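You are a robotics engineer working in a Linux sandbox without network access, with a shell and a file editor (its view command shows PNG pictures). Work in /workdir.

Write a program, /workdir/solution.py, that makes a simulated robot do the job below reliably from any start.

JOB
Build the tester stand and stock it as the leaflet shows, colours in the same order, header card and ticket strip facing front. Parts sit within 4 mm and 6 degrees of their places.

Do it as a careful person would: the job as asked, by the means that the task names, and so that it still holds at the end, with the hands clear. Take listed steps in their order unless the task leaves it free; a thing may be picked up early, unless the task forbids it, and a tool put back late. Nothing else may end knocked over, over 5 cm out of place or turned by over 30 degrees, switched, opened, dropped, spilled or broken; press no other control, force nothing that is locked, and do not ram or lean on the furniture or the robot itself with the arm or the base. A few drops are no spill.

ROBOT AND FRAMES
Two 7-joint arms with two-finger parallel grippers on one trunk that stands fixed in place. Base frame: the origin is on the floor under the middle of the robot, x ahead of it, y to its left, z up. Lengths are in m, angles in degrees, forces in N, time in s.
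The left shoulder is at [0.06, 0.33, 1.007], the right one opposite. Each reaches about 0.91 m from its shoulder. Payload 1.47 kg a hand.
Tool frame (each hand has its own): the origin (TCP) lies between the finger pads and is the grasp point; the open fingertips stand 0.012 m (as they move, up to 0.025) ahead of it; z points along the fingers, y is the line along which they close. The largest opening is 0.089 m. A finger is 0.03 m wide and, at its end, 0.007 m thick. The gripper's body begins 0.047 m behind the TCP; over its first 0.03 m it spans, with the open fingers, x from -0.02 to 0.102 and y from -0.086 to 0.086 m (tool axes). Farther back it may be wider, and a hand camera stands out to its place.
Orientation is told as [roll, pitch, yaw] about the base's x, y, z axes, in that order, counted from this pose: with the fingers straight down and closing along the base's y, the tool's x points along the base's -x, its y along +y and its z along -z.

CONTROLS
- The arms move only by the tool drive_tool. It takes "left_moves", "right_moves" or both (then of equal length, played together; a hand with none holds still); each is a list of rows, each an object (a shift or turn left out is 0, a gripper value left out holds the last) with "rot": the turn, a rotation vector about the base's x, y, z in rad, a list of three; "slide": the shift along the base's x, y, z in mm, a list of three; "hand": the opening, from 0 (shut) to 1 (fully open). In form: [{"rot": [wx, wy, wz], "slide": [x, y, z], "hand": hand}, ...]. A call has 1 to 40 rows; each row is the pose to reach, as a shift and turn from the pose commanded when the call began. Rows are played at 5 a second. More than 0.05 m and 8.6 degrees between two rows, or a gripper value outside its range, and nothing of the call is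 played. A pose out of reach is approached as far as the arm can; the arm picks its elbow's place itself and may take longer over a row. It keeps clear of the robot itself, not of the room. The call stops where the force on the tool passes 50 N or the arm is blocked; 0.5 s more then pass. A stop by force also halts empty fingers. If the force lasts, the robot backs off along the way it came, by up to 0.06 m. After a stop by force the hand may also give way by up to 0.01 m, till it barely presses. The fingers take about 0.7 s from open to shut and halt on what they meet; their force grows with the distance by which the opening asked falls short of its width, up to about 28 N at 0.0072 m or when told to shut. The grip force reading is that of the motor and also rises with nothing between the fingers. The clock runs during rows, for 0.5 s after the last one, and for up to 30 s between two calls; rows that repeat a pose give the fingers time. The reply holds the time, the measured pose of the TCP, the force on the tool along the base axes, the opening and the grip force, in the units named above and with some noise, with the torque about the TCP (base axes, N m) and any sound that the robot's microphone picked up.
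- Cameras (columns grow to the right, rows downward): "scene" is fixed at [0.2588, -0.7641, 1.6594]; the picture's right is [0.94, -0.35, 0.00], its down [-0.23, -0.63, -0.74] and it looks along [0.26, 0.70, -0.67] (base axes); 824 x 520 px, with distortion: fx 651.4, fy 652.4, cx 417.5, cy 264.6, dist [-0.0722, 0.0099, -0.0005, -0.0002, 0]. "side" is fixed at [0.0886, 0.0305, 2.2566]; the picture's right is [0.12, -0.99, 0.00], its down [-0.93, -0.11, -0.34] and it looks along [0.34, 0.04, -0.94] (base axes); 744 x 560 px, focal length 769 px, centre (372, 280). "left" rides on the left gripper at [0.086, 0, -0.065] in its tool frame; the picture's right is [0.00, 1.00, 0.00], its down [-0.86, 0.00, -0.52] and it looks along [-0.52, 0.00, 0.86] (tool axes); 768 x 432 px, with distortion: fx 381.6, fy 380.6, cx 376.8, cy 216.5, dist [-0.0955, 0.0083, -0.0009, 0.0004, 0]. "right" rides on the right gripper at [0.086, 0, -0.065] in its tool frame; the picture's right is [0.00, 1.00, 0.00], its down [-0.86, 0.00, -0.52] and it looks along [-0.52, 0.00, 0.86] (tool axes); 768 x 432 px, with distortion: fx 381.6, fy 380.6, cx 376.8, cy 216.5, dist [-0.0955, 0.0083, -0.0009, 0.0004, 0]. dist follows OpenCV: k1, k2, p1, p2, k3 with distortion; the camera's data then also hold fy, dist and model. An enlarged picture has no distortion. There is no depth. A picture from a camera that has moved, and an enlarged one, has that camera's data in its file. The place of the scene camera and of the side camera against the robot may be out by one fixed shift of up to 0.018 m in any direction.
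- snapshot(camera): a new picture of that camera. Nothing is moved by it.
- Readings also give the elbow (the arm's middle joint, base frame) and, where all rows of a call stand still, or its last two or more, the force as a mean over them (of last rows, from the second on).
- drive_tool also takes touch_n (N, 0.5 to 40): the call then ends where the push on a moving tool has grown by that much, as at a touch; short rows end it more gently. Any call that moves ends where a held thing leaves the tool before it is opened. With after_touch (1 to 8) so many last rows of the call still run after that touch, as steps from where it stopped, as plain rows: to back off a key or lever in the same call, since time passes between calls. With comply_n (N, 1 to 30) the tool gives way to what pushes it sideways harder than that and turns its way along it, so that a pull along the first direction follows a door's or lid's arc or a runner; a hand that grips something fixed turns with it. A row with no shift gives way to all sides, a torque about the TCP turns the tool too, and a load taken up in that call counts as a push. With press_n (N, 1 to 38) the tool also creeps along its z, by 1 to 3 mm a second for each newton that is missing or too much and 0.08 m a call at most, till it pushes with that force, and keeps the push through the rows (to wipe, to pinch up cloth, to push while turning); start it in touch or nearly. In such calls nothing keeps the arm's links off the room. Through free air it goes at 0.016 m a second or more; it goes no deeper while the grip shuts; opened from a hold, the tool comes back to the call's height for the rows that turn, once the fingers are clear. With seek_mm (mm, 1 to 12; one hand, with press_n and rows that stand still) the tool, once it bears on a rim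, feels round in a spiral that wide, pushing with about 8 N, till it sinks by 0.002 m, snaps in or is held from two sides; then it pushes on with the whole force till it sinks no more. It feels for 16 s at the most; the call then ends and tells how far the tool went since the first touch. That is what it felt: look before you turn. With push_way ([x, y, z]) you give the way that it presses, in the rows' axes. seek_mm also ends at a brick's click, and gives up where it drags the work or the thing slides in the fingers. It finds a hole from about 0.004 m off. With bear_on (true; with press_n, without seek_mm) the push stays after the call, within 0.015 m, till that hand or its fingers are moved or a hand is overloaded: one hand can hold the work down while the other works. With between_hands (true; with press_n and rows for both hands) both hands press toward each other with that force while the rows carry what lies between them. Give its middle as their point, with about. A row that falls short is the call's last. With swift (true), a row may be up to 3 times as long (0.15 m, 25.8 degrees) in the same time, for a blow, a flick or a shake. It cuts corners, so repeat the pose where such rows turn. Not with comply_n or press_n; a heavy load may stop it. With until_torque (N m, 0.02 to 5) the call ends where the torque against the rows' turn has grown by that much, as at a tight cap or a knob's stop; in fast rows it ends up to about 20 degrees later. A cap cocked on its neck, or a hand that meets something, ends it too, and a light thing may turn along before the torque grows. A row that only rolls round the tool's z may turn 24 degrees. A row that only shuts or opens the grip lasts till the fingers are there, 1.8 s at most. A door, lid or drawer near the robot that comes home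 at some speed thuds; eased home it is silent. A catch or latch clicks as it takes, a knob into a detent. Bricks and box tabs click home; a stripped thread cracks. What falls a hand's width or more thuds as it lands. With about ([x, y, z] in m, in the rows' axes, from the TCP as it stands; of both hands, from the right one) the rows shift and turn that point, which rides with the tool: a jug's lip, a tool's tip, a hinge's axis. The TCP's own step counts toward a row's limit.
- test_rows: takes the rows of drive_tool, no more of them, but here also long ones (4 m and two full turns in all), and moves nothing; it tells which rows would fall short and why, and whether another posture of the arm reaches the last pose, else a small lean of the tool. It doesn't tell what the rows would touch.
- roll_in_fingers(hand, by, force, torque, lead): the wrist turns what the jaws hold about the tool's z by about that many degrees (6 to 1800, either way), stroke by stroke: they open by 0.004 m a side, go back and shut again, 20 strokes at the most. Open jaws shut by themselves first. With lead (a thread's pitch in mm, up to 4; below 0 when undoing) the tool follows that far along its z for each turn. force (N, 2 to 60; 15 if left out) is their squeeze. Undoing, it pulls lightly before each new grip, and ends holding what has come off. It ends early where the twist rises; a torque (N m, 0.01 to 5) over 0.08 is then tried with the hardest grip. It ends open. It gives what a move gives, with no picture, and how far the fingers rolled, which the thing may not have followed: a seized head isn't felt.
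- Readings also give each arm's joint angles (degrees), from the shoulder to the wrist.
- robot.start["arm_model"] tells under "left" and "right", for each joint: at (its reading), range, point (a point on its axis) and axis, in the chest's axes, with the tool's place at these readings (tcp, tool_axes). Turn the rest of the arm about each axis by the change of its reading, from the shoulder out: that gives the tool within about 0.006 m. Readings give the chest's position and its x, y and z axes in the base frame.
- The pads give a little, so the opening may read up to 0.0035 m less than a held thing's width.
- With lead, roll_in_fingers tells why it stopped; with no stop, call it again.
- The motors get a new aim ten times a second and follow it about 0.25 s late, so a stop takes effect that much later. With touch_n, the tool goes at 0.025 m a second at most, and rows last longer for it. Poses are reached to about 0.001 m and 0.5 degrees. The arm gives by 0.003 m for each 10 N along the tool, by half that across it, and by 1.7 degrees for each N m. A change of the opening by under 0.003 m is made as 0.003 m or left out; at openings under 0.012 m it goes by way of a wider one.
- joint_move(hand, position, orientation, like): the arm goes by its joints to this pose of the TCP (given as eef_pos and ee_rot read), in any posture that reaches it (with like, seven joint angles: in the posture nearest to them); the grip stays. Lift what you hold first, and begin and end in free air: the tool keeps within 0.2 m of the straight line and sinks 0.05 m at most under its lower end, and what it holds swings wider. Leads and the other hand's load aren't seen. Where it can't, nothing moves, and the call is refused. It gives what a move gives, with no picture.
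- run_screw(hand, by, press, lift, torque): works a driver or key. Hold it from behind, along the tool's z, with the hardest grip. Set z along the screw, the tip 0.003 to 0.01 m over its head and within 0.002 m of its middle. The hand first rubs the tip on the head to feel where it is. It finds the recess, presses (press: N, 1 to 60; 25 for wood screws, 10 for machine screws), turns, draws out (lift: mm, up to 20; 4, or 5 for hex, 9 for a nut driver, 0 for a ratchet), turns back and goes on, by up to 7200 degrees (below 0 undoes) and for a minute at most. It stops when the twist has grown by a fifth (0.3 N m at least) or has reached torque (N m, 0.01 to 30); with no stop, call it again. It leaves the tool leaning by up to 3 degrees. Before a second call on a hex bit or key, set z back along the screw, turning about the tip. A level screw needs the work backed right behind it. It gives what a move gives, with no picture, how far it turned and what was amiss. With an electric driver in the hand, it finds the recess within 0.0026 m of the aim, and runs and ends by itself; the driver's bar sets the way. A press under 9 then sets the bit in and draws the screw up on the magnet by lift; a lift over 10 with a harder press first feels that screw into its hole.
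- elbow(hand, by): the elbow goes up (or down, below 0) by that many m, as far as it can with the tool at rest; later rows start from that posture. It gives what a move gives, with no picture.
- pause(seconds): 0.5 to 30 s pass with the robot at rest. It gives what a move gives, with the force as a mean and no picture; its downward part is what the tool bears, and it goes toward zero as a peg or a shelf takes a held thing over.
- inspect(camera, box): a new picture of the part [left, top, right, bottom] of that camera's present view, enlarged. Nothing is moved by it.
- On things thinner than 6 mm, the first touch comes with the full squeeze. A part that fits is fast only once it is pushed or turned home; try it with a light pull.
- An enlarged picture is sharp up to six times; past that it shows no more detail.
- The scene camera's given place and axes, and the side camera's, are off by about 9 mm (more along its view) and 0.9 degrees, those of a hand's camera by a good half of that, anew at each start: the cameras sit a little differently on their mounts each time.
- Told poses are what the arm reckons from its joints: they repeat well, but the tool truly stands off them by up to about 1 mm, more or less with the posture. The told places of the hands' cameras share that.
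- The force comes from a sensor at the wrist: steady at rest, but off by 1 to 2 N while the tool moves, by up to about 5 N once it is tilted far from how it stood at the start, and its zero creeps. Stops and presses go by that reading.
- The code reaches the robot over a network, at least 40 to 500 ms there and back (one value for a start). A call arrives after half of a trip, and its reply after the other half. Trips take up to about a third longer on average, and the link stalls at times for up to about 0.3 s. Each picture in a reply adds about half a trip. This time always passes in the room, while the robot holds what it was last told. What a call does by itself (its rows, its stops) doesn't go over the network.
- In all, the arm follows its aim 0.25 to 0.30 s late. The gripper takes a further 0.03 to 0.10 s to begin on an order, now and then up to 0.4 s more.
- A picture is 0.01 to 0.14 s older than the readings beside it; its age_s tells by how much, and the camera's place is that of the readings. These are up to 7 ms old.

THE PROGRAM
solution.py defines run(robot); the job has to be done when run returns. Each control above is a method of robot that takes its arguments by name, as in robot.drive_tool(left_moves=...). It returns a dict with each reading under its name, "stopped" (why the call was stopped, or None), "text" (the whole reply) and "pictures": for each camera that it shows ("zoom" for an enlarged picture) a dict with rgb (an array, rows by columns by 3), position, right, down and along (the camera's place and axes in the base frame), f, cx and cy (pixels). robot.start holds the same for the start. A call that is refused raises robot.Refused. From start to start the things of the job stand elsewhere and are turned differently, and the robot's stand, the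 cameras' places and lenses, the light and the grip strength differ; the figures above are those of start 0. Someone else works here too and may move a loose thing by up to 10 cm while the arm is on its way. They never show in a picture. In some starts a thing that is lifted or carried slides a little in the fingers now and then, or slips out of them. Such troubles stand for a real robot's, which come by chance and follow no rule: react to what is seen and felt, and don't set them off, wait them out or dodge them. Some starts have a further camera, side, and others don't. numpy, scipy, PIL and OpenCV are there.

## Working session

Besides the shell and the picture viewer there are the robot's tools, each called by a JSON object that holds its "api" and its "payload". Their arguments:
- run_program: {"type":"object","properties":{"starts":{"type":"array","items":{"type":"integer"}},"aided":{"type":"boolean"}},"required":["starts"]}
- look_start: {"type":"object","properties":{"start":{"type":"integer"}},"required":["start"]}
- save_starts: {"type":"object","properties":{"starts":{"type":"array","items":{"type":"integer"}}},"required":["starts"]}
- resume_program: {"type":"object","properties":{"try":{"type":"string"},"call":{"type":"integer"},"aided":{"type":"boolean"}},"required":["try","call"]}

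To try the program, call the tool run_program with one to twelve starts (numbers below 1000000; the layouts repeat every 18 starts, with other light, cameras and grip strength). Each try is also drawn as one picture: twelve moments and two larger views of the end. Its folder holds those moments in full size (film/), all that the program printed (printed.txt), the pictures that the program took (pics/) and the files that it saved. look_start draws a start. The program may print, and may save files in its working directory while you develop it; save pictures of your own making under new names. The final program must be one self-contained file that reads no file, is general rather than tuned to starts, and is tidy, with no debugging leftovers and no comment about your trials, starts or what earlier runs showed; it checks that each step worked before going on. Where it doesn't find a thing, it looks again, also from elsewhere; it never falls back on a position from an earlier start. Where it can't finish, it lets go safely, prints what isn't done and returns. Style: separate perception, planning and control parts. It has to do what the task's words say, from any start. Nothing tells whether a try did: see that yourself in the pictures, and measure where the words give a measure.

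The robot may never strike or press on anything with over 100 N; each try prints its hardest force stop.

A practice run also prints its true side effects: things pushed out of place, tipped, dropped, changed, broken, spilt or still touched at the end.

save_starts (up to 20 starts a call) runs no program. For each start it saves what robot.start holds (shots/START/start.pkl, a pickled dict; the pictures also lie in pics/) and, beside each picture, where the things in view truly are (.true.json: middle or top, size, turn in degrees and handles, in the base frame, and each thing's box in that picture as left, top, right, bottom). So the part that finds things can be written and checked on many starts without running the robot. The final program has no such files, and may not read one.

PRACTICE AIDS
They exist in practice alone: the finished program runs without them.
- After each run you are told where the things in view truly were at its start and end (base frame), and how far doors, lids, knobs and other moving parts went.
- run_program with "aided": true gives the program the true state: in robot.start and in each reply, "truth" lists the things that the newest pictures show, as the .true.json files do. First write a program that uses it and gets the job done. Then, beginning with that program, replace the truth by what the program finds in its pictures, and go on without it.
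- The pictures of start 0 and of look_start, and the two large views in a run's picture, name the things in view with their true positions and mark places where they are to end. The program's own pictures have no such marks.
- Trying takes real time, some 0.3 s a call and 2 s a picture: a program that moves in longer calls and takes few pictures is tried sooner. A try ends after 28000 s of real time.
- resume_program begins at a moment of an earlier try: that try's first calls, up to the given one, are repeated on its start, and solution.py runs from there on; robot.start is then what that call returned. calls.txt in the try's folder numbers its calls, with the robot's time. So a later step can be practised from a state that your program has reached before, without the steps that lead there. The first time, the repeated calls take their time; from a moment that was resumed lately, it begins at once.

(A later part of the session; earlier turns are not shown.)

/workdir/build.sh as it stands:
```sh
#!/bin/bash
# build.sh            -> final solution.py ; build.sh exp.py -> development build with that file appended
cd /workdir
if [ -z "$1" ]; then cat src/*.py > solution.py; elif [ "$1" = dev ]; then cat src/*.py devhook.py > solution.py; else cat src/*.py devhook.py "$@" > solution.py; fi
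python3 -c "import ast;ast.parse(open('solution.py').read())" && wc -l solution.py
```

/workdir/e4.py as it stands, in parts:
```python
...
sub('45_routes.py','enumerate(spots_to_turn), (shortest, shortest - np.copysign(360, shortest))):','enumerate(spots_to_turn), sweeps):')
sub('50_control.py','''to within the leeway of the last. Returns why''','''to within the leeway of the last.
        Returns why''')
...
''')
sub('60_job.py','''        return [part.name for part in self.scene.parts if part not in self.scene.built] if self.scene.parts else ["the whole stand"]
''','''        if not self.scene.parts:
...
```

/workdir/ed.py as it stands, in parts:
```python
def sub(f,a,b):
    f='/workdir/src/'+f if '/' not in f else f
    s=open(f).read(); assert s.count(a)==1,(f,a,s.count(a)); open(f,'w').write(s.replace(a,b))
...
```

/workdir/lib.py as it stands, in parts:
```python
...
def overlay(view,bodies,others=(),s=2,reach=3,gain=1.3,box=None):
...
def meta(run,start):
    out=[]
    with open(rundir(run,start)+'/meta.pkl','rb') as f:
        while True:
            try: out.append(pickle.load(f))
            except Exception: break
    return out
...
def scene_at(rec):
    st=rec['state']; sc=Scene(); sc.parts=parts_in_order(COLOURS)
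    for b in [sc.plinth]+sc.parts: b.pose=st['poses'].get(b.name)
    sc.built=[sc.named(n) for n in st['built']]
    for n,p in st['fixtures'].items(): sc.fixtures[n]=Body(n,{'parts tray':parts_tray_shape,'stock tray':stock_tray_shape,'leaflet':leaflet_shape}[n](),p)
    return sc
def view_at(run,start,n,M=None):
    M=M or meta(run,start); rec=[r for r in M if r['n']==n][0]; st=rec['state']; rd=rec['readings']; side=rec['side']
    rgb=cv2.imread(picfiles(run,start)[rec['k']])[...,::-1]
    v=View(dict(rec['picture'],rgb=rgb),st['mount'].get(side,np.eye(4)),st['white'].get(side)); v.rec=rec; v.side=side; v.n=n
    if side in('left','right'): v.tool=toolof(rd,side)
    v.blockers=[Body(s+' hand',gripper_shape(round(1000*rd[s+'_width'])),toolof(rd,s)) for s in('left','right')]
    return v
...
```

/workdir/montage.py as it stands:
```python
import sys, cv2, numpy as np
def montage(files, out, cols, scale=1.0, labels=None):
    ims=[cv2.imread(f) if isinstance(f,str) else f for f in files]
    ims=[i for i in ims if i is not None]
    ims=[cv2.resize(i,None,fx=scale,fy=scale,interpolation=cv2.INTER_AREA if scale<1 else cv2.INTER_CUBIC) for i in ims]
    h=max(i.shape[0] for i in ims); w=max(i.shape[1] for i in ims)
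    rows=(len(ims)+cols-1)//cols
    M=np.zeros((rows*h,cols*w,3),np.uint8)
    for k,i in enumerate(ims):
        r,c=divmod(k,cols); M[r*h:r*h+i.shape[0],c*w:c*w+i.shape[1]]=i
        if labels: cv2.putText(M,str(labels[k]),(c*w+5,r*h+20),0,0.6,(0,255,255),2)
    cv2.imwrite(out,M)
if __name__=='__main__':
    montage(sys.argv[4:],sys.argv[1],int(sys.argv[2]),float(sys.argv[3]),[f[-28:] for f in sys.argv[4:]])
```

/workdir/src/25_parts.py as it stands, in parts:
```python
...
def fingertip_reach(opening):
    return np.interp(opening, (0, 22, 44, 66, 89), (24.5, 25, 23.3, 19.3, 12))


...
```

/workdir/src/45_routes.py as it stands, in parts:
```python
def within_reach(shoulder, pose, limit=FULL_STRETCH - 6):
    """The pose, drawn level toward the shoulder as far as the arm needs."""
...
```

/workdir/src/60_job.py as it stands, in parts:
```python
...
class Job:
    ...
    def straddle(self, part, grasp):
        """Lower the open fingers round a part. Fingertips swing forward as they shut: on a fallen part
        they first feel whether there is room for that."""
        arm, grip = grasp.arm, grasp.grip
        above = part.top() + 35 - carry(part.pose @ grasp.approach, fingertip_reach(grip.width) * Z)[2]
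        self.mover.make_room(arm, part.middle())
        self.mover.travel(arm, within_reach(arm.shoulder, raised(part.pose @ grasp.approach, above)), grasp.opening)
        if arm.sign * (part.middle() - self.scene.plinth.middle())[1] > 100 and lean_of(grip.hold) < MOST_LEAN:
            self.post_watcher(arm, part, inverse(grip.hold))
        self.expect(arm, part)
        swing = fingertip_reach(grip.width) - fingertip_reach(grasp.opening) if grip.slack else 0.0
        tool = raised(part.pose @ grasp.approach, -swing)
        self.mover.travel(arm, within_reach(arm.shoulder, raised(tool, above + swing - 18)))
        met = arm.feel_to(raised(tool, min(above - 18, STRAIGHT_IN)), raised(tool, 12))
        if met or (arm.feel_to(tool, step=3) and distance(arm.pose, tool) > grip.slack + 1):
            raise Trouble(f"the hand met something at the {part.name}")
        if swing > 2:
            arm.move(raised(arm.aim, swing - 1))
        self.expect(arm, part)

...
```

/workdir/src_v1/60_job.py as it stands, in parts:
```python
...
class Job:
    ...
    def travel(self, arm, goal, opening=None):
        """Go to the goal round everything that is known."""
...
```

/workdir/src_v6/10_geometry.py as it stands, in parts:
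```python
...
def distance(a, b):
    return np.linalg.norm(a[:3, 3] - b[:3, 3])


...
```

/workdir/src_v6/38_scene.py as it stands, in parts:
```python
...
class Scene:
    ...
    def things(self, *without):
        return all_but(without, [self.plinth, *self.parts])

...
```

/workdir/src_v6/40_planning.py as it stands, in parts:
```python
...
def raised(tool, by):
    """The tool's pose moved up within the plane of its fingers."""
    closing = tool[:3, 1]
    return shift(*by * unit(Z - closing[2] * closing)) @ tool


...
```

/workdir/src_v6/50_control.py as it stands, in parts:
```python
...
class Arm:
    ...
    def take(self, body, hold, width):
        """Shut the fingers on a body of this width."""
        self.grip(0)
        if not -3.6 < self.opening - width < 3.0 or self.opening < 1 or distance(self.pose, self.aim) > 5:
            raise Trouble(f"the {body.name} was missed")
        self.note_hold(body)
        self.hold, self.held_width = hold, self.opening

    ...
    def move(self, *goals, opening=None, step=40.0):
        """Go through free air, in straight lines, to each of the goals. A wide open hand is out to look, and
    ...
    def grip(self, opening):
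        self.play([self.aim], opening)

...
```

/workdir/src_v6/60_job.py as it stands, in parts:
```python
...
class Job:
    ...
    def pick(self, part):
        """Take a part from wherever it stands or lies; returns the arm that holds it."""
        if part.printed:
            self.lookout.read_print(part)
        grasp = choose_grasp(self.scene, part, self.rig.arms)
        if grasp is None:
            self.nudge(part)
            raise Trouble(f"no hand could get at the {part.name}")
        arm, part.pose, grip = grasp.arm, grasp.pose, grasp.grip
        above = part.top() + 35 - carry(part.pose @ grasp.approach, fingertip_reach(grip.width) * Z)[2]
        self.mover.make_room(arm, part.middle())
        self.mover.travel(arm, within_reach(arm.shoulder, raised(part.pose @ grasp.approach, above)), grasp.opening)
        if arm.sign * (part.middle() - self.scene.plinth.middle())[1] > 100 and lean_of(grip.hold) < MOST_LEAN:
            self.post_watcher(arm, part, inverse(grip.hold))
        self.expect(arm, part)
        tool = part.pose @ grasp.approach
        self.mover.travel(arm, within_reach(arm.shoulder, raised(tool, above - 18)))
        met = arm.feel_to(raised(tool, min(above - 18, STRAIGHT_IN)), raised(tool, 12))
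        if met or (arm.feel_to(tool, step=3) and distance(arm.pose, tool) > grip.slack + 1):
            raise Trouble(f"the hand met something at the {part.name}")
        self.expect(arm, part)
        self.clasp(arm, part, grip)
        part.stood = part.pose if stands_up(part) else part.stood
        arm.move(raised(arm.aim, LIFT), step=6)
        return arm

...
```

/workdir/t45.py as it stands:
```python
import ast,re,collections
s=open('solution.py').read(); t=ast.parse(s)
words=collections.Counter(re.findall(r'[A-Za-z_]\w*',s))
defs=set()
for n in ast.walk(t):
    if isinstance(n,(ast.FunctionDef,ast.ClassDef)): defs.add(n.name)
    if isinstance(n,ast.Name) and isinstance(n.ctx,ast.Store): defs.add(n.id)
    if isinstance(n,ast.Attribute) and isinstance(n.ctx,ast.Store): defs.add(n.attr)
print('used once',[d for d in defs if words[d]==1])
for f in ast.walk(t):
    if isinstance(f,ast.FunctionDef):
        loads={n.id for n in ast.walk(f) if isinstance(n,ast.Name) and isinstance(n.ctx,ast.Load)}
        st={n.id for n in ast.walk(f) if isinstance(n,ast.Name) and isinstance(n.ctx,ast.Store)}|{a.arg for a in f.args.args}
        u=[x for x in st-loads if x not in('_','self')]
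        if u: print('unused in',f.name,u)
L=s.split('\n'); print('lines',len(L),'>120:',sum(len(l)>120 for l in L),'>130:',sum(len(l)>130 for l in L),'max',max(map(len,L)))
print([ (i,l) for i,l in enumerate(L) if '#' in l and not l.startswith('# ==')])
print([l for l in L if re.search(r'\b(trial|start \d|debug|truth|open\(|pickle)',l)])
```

```bash
cd /workdir && grep -B3 "met something\|was missed" runs/034_start[185]/log.txt | grep "touch\|missed" | cut -d/ -f2,3 | sed 's/log.txt//' | cut -c1-120; python3 - <<'E'
from lib import *
for st,ns in ((8,(215,216,217,279,280)),(5,(237,238,239))):
    M={r['n']:r for r in meta(34,st)}
    for n in ns:
        rd=M[n]['readings']; print(st,n,M[n]['control'],np.round(1000*np.array(rd['right_eef_pos']),1),rd['right_ee_rot'],'w',rd['right_width'],rd['right_wrist_force'],rd['right_gripper_force'])
ims=[]
for st,n in ((1,209),(8,216),(8,228),(5,317)):
    M=meta(34,st); n=[r['n'] for r in M if r['n']>=n and 'k' in r][0]
    v=view_at(34,st,n,M); later=[r for r in M if r['n']>n and 'k' not in r]; sc=scene_at(later[0]); ims.append(overlay(v,sc.things()+[sc.fixtures['stock tray']],s=1))
montage(ims,'view/a.png',2,1.0,[1,8,8,5])
E
```

```text
034_start1/-[212]   touch right short by [0.41 0.64 9.29] [-1.2, 0.8, 1.8]
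034_start1/-[227]   touch right short by [0.55 0.24 8.07] [-1.2, 0.9, 2.0]
034_start1/-[242]   touch right short by [ 0.47 -0.03  8.1 ] [-0.6, 1.2, 1.4]
034_start1/-[259]   touch left short by [-0.12 -0.96  9.5 ] [-0.5, 1.8, 1.4]
034_start1/-[279]   touch left short by [ 0.41 -2.55  8.  ] [-0.5, 1.7, 2.2]
034_start1/-[298]   touch left short by [ 0.71 -2.96  7.22] [-0.6, 1.8, 2.2]
034_start1/-[316]   touch left short by [ 0.06 -1.65  7.08] [0.0, 0.9, 1.3]
034_start5/-[236]   touch right short by [ 0.06 -0.45  6.35] [-0.7, 0.2, 1.6]
034_start5/:[239] !! TROUBLE the blue balm was missed
034_start5/-[320]   touch right short by [0.23 0.88 6.89] [0.0, 0.3, 1.7]
034_start5/-[335]   touch right short by [0.35 1.61 6.55] [-0.8, -0.5, 2.4]
034_start5/-[350]   touch right short by [-0.13  1.55  6.81] [-0.2, -0.7, 2.1]
034_start5/-[366]   touch left short by [0.48 1.51 6.76] [0.7, 0.4, 0.7]
034_start5/-[383]   touch left short by [0.26 0.84 6.69] [0.5, 0.4, 1.1]
034_start5/-[400]   touch left short by [-0.    0.17  6.49] [-0.3, 0.1, 0.6]
034_start5/:[403] !! TROUBLE the green balm was missed
034_start8/-[214]   touch right short by [0.18 0.89 5.28] [-0.2, -1.1, 1.1]
034_start8/:[217] !! TROUBLE the purple balm was missed
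034_start8/-[231]   touch right short by [-0.27 -0.22  7.29] [-0.2, -0.3, 2.0]
034_start8/-[245]   touch right short by [0.71 0.44 6.98] [-0.4, 0.1, 1.8]
034_start8/-[260]   touch left short by [ 0.4  -0.8   6.88] [-0.5, 0.7, 1.6]
034_start8/-[277]   touch left short by [ 0.44 -2.12  6.12] [-0.8, 1.0, 1.4]
034_start8/:[280] !! TROUBLE the purple balm was missed
8 215 drive_tool [ 548.1 -183.5  778.9] [0.9, 15.0, 177.7] w 0.082 [0.4, -0.6, 0.2] 0.2
8 216 snapshot [ 548.1 -183.5  778.9] [0.9, 15.0, 177.7] w 0.082 [0.4, -0.6, 0.2] 0.2
8 217 drive_tool [ 550.8 -181.3  785.6] [0.5, 15.6, 177.6] w 0.0 [0.5, -0.4, 0.3] 18.4
8 279 snapshot [ 560.2 -473.1 1079.8] [0.1, 39.9, -179.8] w 0.0888 [1.0, -1.0, 0.2] 0.1
8 280 drive_tool [ 560. -473. 1080.] [0.1, 39.9, -179.8] w 0.0888 [0.8, -1.0, 0.1] 0.1
5 237 drive_tool [ 597.4 -288.4  777.2] [-1.8, -0.2, 179.5] w 0.0819 [-0.2, -0.3, 0.2] 0.1
5 238 snapshot [ 597.4 -288.4  777.2] [-1.8, -0.2, 179.5] w 0.0819 [-0.2, -0.3, 0.2] 0.1
5 239 drive_tool [ 601.  -288.3  786.8] [-1.6, 0.8, 179.2] w 0.0 [0.0, -2.7, 15.5] 20.6
```

View /workdir/view/a.png

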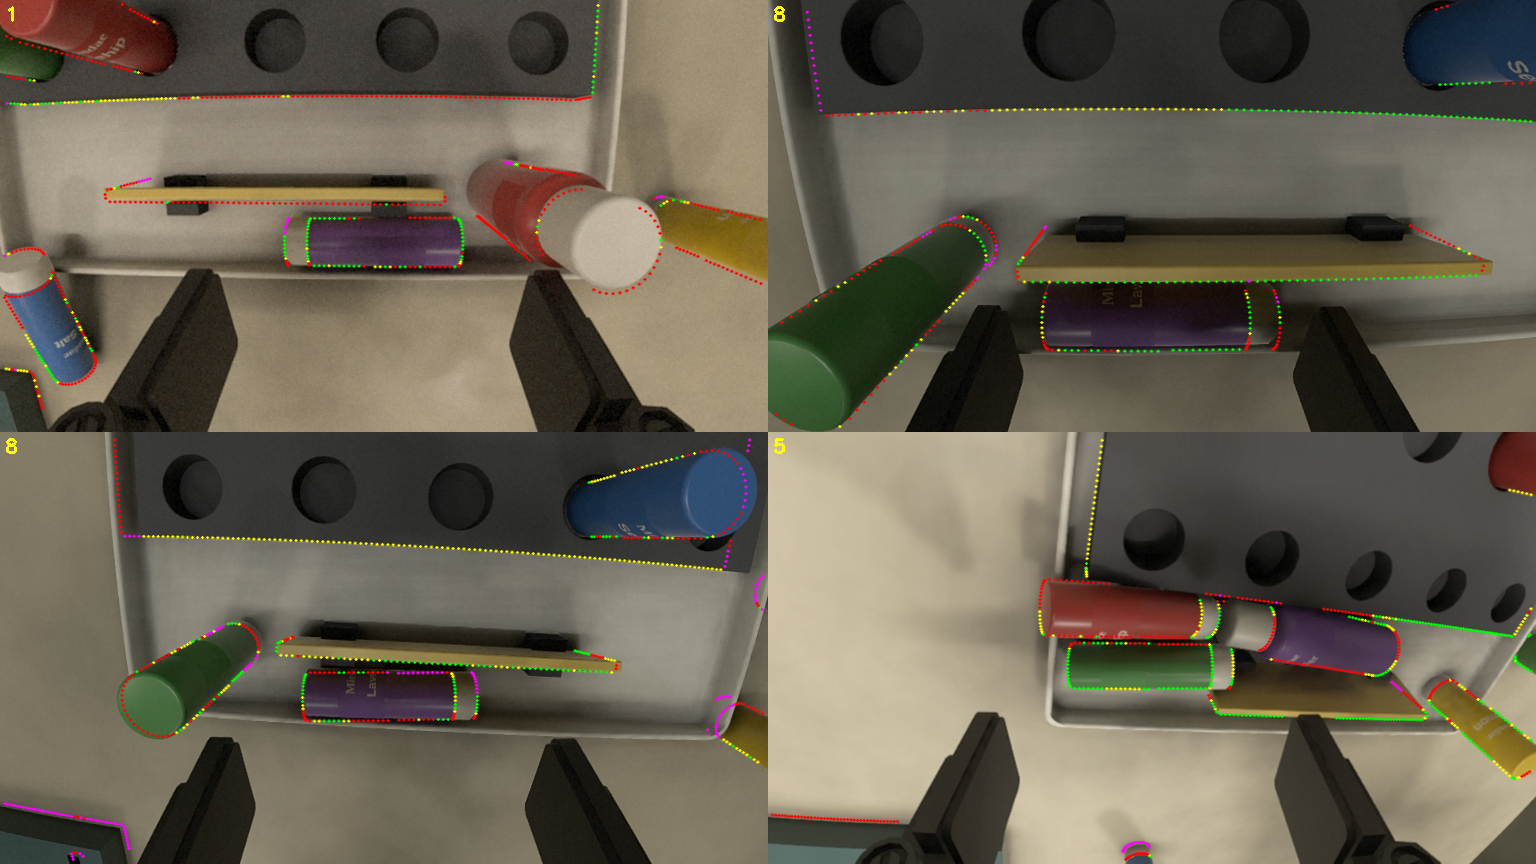

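```bash
cd /workdir && python3 - <<'E'
from ed import *
sub('60_job.py','''        """Lower the open fingers round a part. Fingertips swing forward as they shut: on a fallen part
        they first feel whether there is room for that."""''','''        """Lower the open fingers round a part."""''')
sub('60_job.py','''        swing = fingertip_reach(grip.width) - fingertip_reach(grasp.opening) if grip.slack else 0.0
        tool = raised(part.pose @ grasp.approach, -swing)
        self.mover.travel(arm, within_reach(arm.shoulder, raised(tool, above + swing - 18)))
''','''        tool = part.pose @ grasp.approach
        self.mover.travel(arm, within_reach(arm.shoulder, raised(tool, above - 18)))
''')
sub('60_job.py','''        if swing > 2:
            arm.move(raised(arm.aim, swing - 1))
''','')
sub('50_control.py','''        if not -3.6 < self.opening - width < 3.0 or self.opening < 1 or distance(self.pose, self.aim) > 5:
''','''        drawn_aside = np.linalg.norm((self.pose - self.aim)[:2, 3])
        if not -3.6 < self.opening - width < 3.0 or self.opening < 1 or drawn_aside > 5:
''')
E
./build.sh exp2.py
```

```text
2633 solution.py
```

{"api": "run_program", "payload": {"starts": [1,8,10], "aided": true}}

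```text
start 1: the program ran to its end; ended at 996 s after 425 calls; force stops 0; side effects: none; picture: runs/035_start1/film.png
truly, at the start (base frame, m): stand plinth middle [0.61, 0.063, 0.749], turned -76.0 degrees; stand side middle [0.732, 0.418, 0.8], turned -90.0 degrees; stand side middle [0.732, 0.286, 0.8], turned -90.0 degrees; riser block middle [0.54, 0.352, 0.76], turned -90.0 degrees; small-hole shelf middle [0.606, 0.352, 0.763], turned -90.0 degrees; large-hole shelf middle [0.678, 0.352, 0.763], turned -90.0 degrees; header card middle [0.769, 0.352, 0.784], turned -90.0 degrees; ticket strip middle [0.57, -0.219, 0.76], turned -89.0 degrees; red tester bottle middle [0.573, -0.306, 0.787], turned -89.0 degrees; red lip balm middle [0.627, -0.17, 0.78], turned -89.0 degrees; yellow tester bottle middle [0.689, -0.121, 0.789], turned -89.0 degrees; yellow lip balm middle [0.562, -0.383, 0.774], turned 73.0 degrees; green tester bottle middle [0.691, -0.313, 0.789], turned -89.0 degrees; green lip balm middle [0.627, -0.122, 0.78], turned -89.0 degrees; blue tester bottle middle [0.689, -0.169, 0.789], turned -89.0 degrees; blue lip balm middle [0.577, -0.115, 0.778], turned -22.0 degrees
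truly, at the end (base frame, m): stand plinth middle [0.401, 0.051, 0.749], turned -89.0 degrees; stand side middle [0.732, 0.418, 0.8], turned -90.0 degrees; stand side middle [0.732, 0.286, 0.8], turned -90.0 degrees; riser block middle [0.54, 0.352, 0.76], turned -90.0 degrees; small-hole shelf middle [0.606, 0.352, 0.763], turned -90.0 degrees; large-hole shelf middle [0.678, 0.352, 0.763], turned -90.0 degrees; header card middle [0.769, 0.352, 0.784], turned -90.0 degrees; ticket strip middle [0.572, -0.221, 0.76], turned -90.0 degrees; red tester bottle middle [0.575, -0.309, 0.787], turned -89.0 degrees; red lip balm middle [0.63, -0.173, 0.78], turned -90.0 degrees; yellow tester bottle middle [0.692, -0.125, 0.789], turned -90.0 degrees; yellow lip balm middle [0.562, -0.383, 0.774], turned 73.0 degrees; green tester bottle middle [0.693, -0.317, 0.789], turned -90.0 degrees; green lip balm middle [0.325, 0.321, 0.774], turned -100.0 degrees; blue tester bottle middle [0.431, 0.4, 0.783], turned 20.0 degrees; blue lip balm middle [0.36, 0.44, 0.774], turned 130.0 degrees
Trouble: the plinth is not where it was.
Trouble: dropped on purpose.
Trouble: the purple bottle had to be put down for a better grip.
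Trouble: dropped on purpose.
Trouble: the blue bottle had to be put down for a better grip.
Trouble: the left arm fell short.
Trouble: dropped on purpose.
Trouble: the purple balm had to be put down for a better grip.
Trouble: the left arm fell short.
Trouble: dropped on purpose.
Trouble: the blue balm had to be put down for a better grip.
Trouble: the left arm fell short.
Trouble: dropped on purpose.
Trouble: the green balm had to be put down for a better grip.
Trouble: the left arm fell short.
Not done: riser, right side, left side, low shelf, high shelf, purple bottle, blue bottle, green bottle, yellow bottle, red bottle, purple balm, blue balm, green balm, yellow balm, red balm, ticket strip, header card.

start 8: the program ran to its end; ended at 1053 s after 382 calls; force stops 0; side effects: none; picture: runs/035_start8/film.png
truly, at the start (base frame, m): stand plinth middle [0.557, 0.072, 0.749], turned 147.0 degrees; stand side middle [0.732, 0.418, 0.8], turned -90.0 degrees; stand side middle [0.732, 0.286, 0.8], turned -90.0 degrees; riser block middle [0.54, 0.352, 0.76], turned -90.0 degrees; small-hole shelf middle [0.606, 0.352, 0.763], turned -90.0 degrees; large-hole shelf middle [0.678, 0.352, 0.763], turned -90.0 degrees; header card middle [0.769, 0.352, 0.784], turned -90.0 degrees; ticket strip middle [0.575, -0.21, 0.76], turned -92.0 degrees; red tester bottle middle [0.692, -0.263, 0.789], turned -92.0 degrees; red lip balm middle [0.625, -0.383, 0.774], turned 52.0 degrees; yellow tester bottle middle [0.699, -0.119, 0.789], turned -92.0 degrees; yellow lip balm middle [0.563, -0.377, 0.774], turned -1.0 degrees; green tester bottle middle [0.69, -0.311, 0.789], turned -92.0 degrees; green lip balm middle [0.586, -0.125, 0.778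], turned 157.0 degrees; blue tester bottle middle [0.697, -0.167, 0.789], turned -92.0 degrees; blue lip balm middle [0.63, -0.261, 0.78], turned -77.0 degrees
truly, at the end (base frame, m): stand plinth middle [0.4, 0.048, 0.749], turned -90.0 degrees; stand side middle [0.732, 0.418, 0.8], turned -90.0 degrees; stand side middle [0.732, 0.286, 0.8], turned -90.0 degrees; riser block middle [0.54, 0.352, 0.76], turned -90.0 degrees; small-hole shelf middle [0.606, 0.352, 0.763], turned -90.0 degrees; large-hole shelf middle [0.678, 0.352, 0.763], turned -90.0 degrees; header card middle [0.769, 0.352, 0.784], turned -90.0 degrees; ticket strip middle [0.577, -0.214, 0.76], turned -91.0 degrees; red tester bottle middle [0.694, -0.264, 0.789], turned -91.0 degrees; red lip balm middle [0.625, -0.383, 0.774], turned 52.0 degrees; yellow tester bottle middle [0.698, -0.12, 0.789], turned -91.0 degrees; yellow lip balm middle [0.563, -0.377, 0.774], turned -1.0 degrees; green tester bottle middle [0.693, -0.312, 0.789], turned -91.0 degrees; green lip balm middle [0.325, 0.32, 0.774], turned -13.0 degrees; blue tester bottle middle [0.394, 0.281, 0.783], turned 102.0 degrees; blue lip balm middle [0.29, -0.201, 0.774], turned -56.0 degrees
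Trouble: dropped on purpose.
Trouble: the purple bottle had to be put down for a better grip.
Trouble: dropped on purpose.
Trouble: the blue bottle had to be put down for a better grip.
Trouble: dropped on purpose.
Trouble: the purple balm had to be put down for a better grip.
Trouble: dropped on purpose.
Trouble: the blue balm had to be put down for a better grip.
Trouble: dropped on purpose.
Trouble: the green balm had to be put down for a better grip.
Not done: riser, right side, left side, low shelf, high shelf, purple bottle, blue bottle, green bottle, yellow bottle, red bottle, purple balm, blue balm, green balm, yellow balm, red balm, ticket strip, header card.

start 10: the program ran to its end; ended at 997 s after 400 calls; force stops 0; side effects: none; picture: runs/035_start10/film.png
truly, at the start (base frame, m): stand plinth middle [0.609, -0.047, 0.749], turned -34.0 degrees; stand side middle [0.79, 0.31, 0.8], turned -91.0 degrees; stand side middle [0.787, 0.178, 0.8], turned -91.0 degrees; riser block middle [0.597, 0.249, 0.76], turned -91.0 degrees; small-hole shelf middle [0.663, 0.247, 0.763], turned -91.0 degrees; large-hole shelf middle [0.734, 0.246, 0.763], turned -91.0 degrees; header card middle [0.826, 0.243, 0.784], turned -91.0 degrees; ticket strip middle [0.626, -0.325, 0.76], turned -90.0 degrees; red tester bottle middle [0.746, -0.373, 0.789], turned -90.0 degrees; red lip balm middle [0.684, -0.277, 0.78], turned -90.0 degrees; yellow tester bottle middle [0.746, -0.229, 0.789], turned -90.0 degrees; yellow lip balm middle [0.691, -0.47, 0.774], turned 124.0 degrees; green tester bottle middle [0.746, -0.421, 0.789], turned -90.0 degrees; green lip balm middle [0.684, -0.229, 0.78], turned -90.0 degrees; blue tester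 bottle middle [0.746, -0.277, 0.789], turned -90.0 degrees; blue lip balm middle [0.64, -0.222, 0.778], turned 66.0 degrees
truly, at the end (base frame, m): stand plinth middle [0.43, -0.04, 0.749], turned -89.0 degrees; stand side middle [0.79, 0.31, 0.8], turned -91.0 degrees; stand side middle [0.787, 0.178, 0.8], turned -91.0 degrees; riser block middle [0.597, 0.249, 0.76], turned -91.0 degrees; small-hole shelf middle [0.663, 0.247, 0.763], turned -91.0 degrees; large-hole shelf middle [0.734, 0.246, 0.763], turned -91.0 degrees; header card middle [0.826, 0.243, 0.784], turned -91.0 degrees; ticket strip middle [0.629, -0.324, 0.76], turned -90.0 degrees; red tester bottle middle [0.746, -0.371, 0.789], turned -90.0 degrees; red lip balm middle [0.685, -0.275, 0.78], turned -90.0 degrees; yellow tester bottle middle [0.747, -0.227, 0.789], turned -90.0 degrees; yellow lip balm middle [0.691, -0.47, 0.774], turned 124.0 degrees; green tester bottle middle [0.746, -0.419, 0.789], turned -90.0 degrees; green lip balm middle [0.396, 0.36, 0.774], turned -5.0 degrees; blue tester bottle middle [0.325, -0.28, 0.783], turned 158.0 degrees; blue lip balm middle [0.465, 0.36, 0.774], turned 10.0 degrees
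Trouble: dropped on purpose.
Trouble: the purple bottle had to be put down for a better grip.
Trouble: dropped on purpose.
Trouble: the blue bottle had to be put down for a better grip.
Trouble: the blue bottle is not where it was.
Trouble: dropped on purpose.
Trouble: the purple balm had to be put down for a better grip.
Trouble: dropped on purpose.
Trouble: the blue balm had to be put down for a better grip.
Trouble: the left arm fell short.
Trouble: dropped on purpose.
Trouble: the green balm had to be put down for a better grip.
Trouble: the left arm fell short.
Not done: riser, right side, left side, low shelf, high shelf, purple bottle, blue bottle, green bottle, yellow bottle, red bottle, purple balm, blue balm, green balm, yellow balm, red balm, ticket strip, header card.
```

```bash
cd /workdir && for s in 1 8 10; do echo "== $s"; grep 'DROPPED\|GRASP.*cost [2-9]\|clasp w[68]\|RESCUED\|GAVE\|TROUBLE' runs/035_start$s/log.txt | grep -v "attempts in a row\|on purpose\|better grip" | cut -c1-90 | awk '{k=$0; sub(/^\[[0-9]+\] */,"",k); if(k!=p)print; p=k}'; done
```

```text
== 1
[35] !! TROUBLE the plinth is not where it was
[71] DROPPED purple bottle 26.341590861999748 17 -35
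[80]   GRASP purple bottle w86 cost 50 open 89 lean 0 [ 0.  0. 43.]
[87]   clasp w86.0 [-1.3, 0.2, 4.4] 
[124] RESCUED purple bottle
[137] DROPPED blue bottle -20.216418519084662 17 -35
[146]   GRASP blue bottle w86 cost 52 open 89 lean 1 [ 0. -3. 43.]
[153]   clasp w86.0 [0.0, 0.0, 3.3] T[-0.1 0.2 -0.8] t90
[187] !! TROUBLE the left arm fell short
[199] RESCUED blue bottle
[211] DROPPED purple balm -4.358274808239486 -17 35
[220]   GRASP purple balm w68 cost 34 open 82 lean 10 [ 0. -7. 34.]
[227]   clasp w67.7 [-2.4, -0.8, 9.8] 
[261] !! TROUBLE the left arm fell short
[273] RESCUED purple balm
[285] DROPPED blue balm -20.680470417639288 17 -35
[294]   GRASP blue balm w68 cost 26 open 82 lean 15 [ 0.  3. 34.]
[301]   clasp w68.0 [0.5, 1.7, 4.1] T[2.0 0.9 -0.2] t90
[336] !! TROUBLE the left arm fell short
[348] RESCUED blue balm
[361] DROPPED green balm -14.870133174894328 -17 -35
[370]   GRASP green balm w68 cost 26 open 82 lean 1 [ 0.  3. 34.]
[377]   clasp w68.3 [0.6, -0.5, 7.4] T[-0.1 -0.9 0.1] t90
[411] !! TROUBLE the left arm fell short
[423] RESCUED green balm
== 8
[59] DROPPED purple bottle 3.2316875225790724 17 -35
[68]   GRASP purple bottle w86 cost 53 open 89 lean 0 [ 0. -3. 43.]
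[75]   clasp w86.0 [0.2, -0.5, 2.3] 
[112] RESCUED purple bottle
[125] DROPPED blue bottle -27.502483346607683 17 -35
[134]   GRASP blue bottle w86 cost 50 open 89 lean 0 [ 0.  0. 43.]
[141]   clasp w86.0 [0.7, -0.2, 0.8] T[-2.8 -1.7 -0.0] t90
[177] RESCUED blue bottle
[189] DROPPED purple balm 13.200594877053305 -17 -35
[198]   GRASP purple balm w68 cost 28 open 82 lean 1 [ 0.  7. 34.]
[205]   clasp w68.4 [-1.1, 1.5, 8.2] 
[242] RESCUED purple balm
[256] DROPPED blue balm -3.8107278436185155 -17 -35
[265]   GRASP blue balm w68 cost 28 open 82 lean 1 [ 0.  7. 34.]
[272]   clasp w68.4 [-1.2, 1.9, 7.8] T[-2.3 0.2 -0.1] t90
[312] RESCUED blue balm
[324] DROPPED green balm -5.685257456921377 -17 35
[333]   GRASP green balm w68 cost 25 open 82 lean 0 [ 0.  0. 34.]
[340]   clasp w68.0 [-0.2, -2.1, 7.7] T[-1.3 -1.1 0.5] t90
[379] RESCUED green balm
== 10
[58] DROPPED purple bottle -43.24182710751019 -17 35
[67]   GRASP purple bottle w86 cost 51 open 89 lean 0 [ 0.  0. 43.]
[74]   clasp w86.0 [-1.1, 0.8, 2.7] 
[110] RESCUED purple bottle
[123] DROPPED blue bottle 9.592092833426982 17 35
[132]   GRASP blue bottle w20 cost 25 open 34 lean 15 [ 6.  0. 84.]
[154] !! TROUBLE the blue bottle is not where it was
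[186] RESCUED blue bottle
[198] DROPPED purple balm 0.0011465131881394086 -17 -35
[207]   GRASP purple balm w68 cost 26 open 82 lean 0 [ 0.  3. 34.]
[214]   clasp w68.4 [-0.9, 2.0, 8.7] 
[251] RESCUED purple balm
[264] DROPPED blue balm -8.256868585274482 -17 35
[273]   GRASP blue balm w68 cost 26 open 82 lean 2 [ 0.  0. 34.]
[280]   clasp w68.0 [-1.5, -1.4, 9.5] T[-2.6 -2.5 0.0] t90
[313] !! TROUBLE the left arm fell short
[325] RESCUED blue balm
[337] DROPPED green balm -12.27040988338397 -17 -35
[346]   GRASP green balm w68 cost 25 open 82 lean 0 [ 0.  0. 34.]
[353]   clasp w68.8 [-1.0, -0.4, 7.0] T[-1.8 -0.8 0.1] t90
[386] !! TROUBLE the left arm fell short
[398] RESCUED green balm
```

```bash
cd /workdir && rm -rf src_v7 && cp -r src src_v7 && ./build.sh && python3 t45.py; ./build.sh dev
```

```text
2510 solution.py
used once []
lines 2511 >120: 13 >130: 0 max 125
[(17, '# Geometry (all lengths in mm, poses as 4 x 4 matrices)'), (106, '# Shapes: what the parts and the gripper look like'), (109, '# A cue is a mix of log R, G, B that is higher on a part than beside it.'), (322, '# Part frames: x along the stand (to the right as seen from its front), y to the back, z up from the foot.'), (329, "FULL_LEAN = 4.7  # how far the ticket strip's top goes aside when it tips in that slot"), (583, '# Perception: pictures, edges and the fitting of poses'), (586, '# In the plane of log(R/G) and log(B/G): hue and its width in degrees, faintest and clear chroma.'), (748, '    # The cue picks the edge; its exact place is the steepest change of the plain colours.'), (834, '# Perception: finding parts by their colours'), (1024, '# Perception: what is known of the table'), (1352, '# Planning: reach, paths and grasps'), (1716, '# Control: the arms, the grippers and their cameras'), (1943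, '# Looking about'), (2163, '# The job'), (2177, '    # ---- the plinth and the tray ----'), (2267, '    # ---- the parts ----'), (2436, '    # ---- the whole ----')]
[]
2606 solution.py
```

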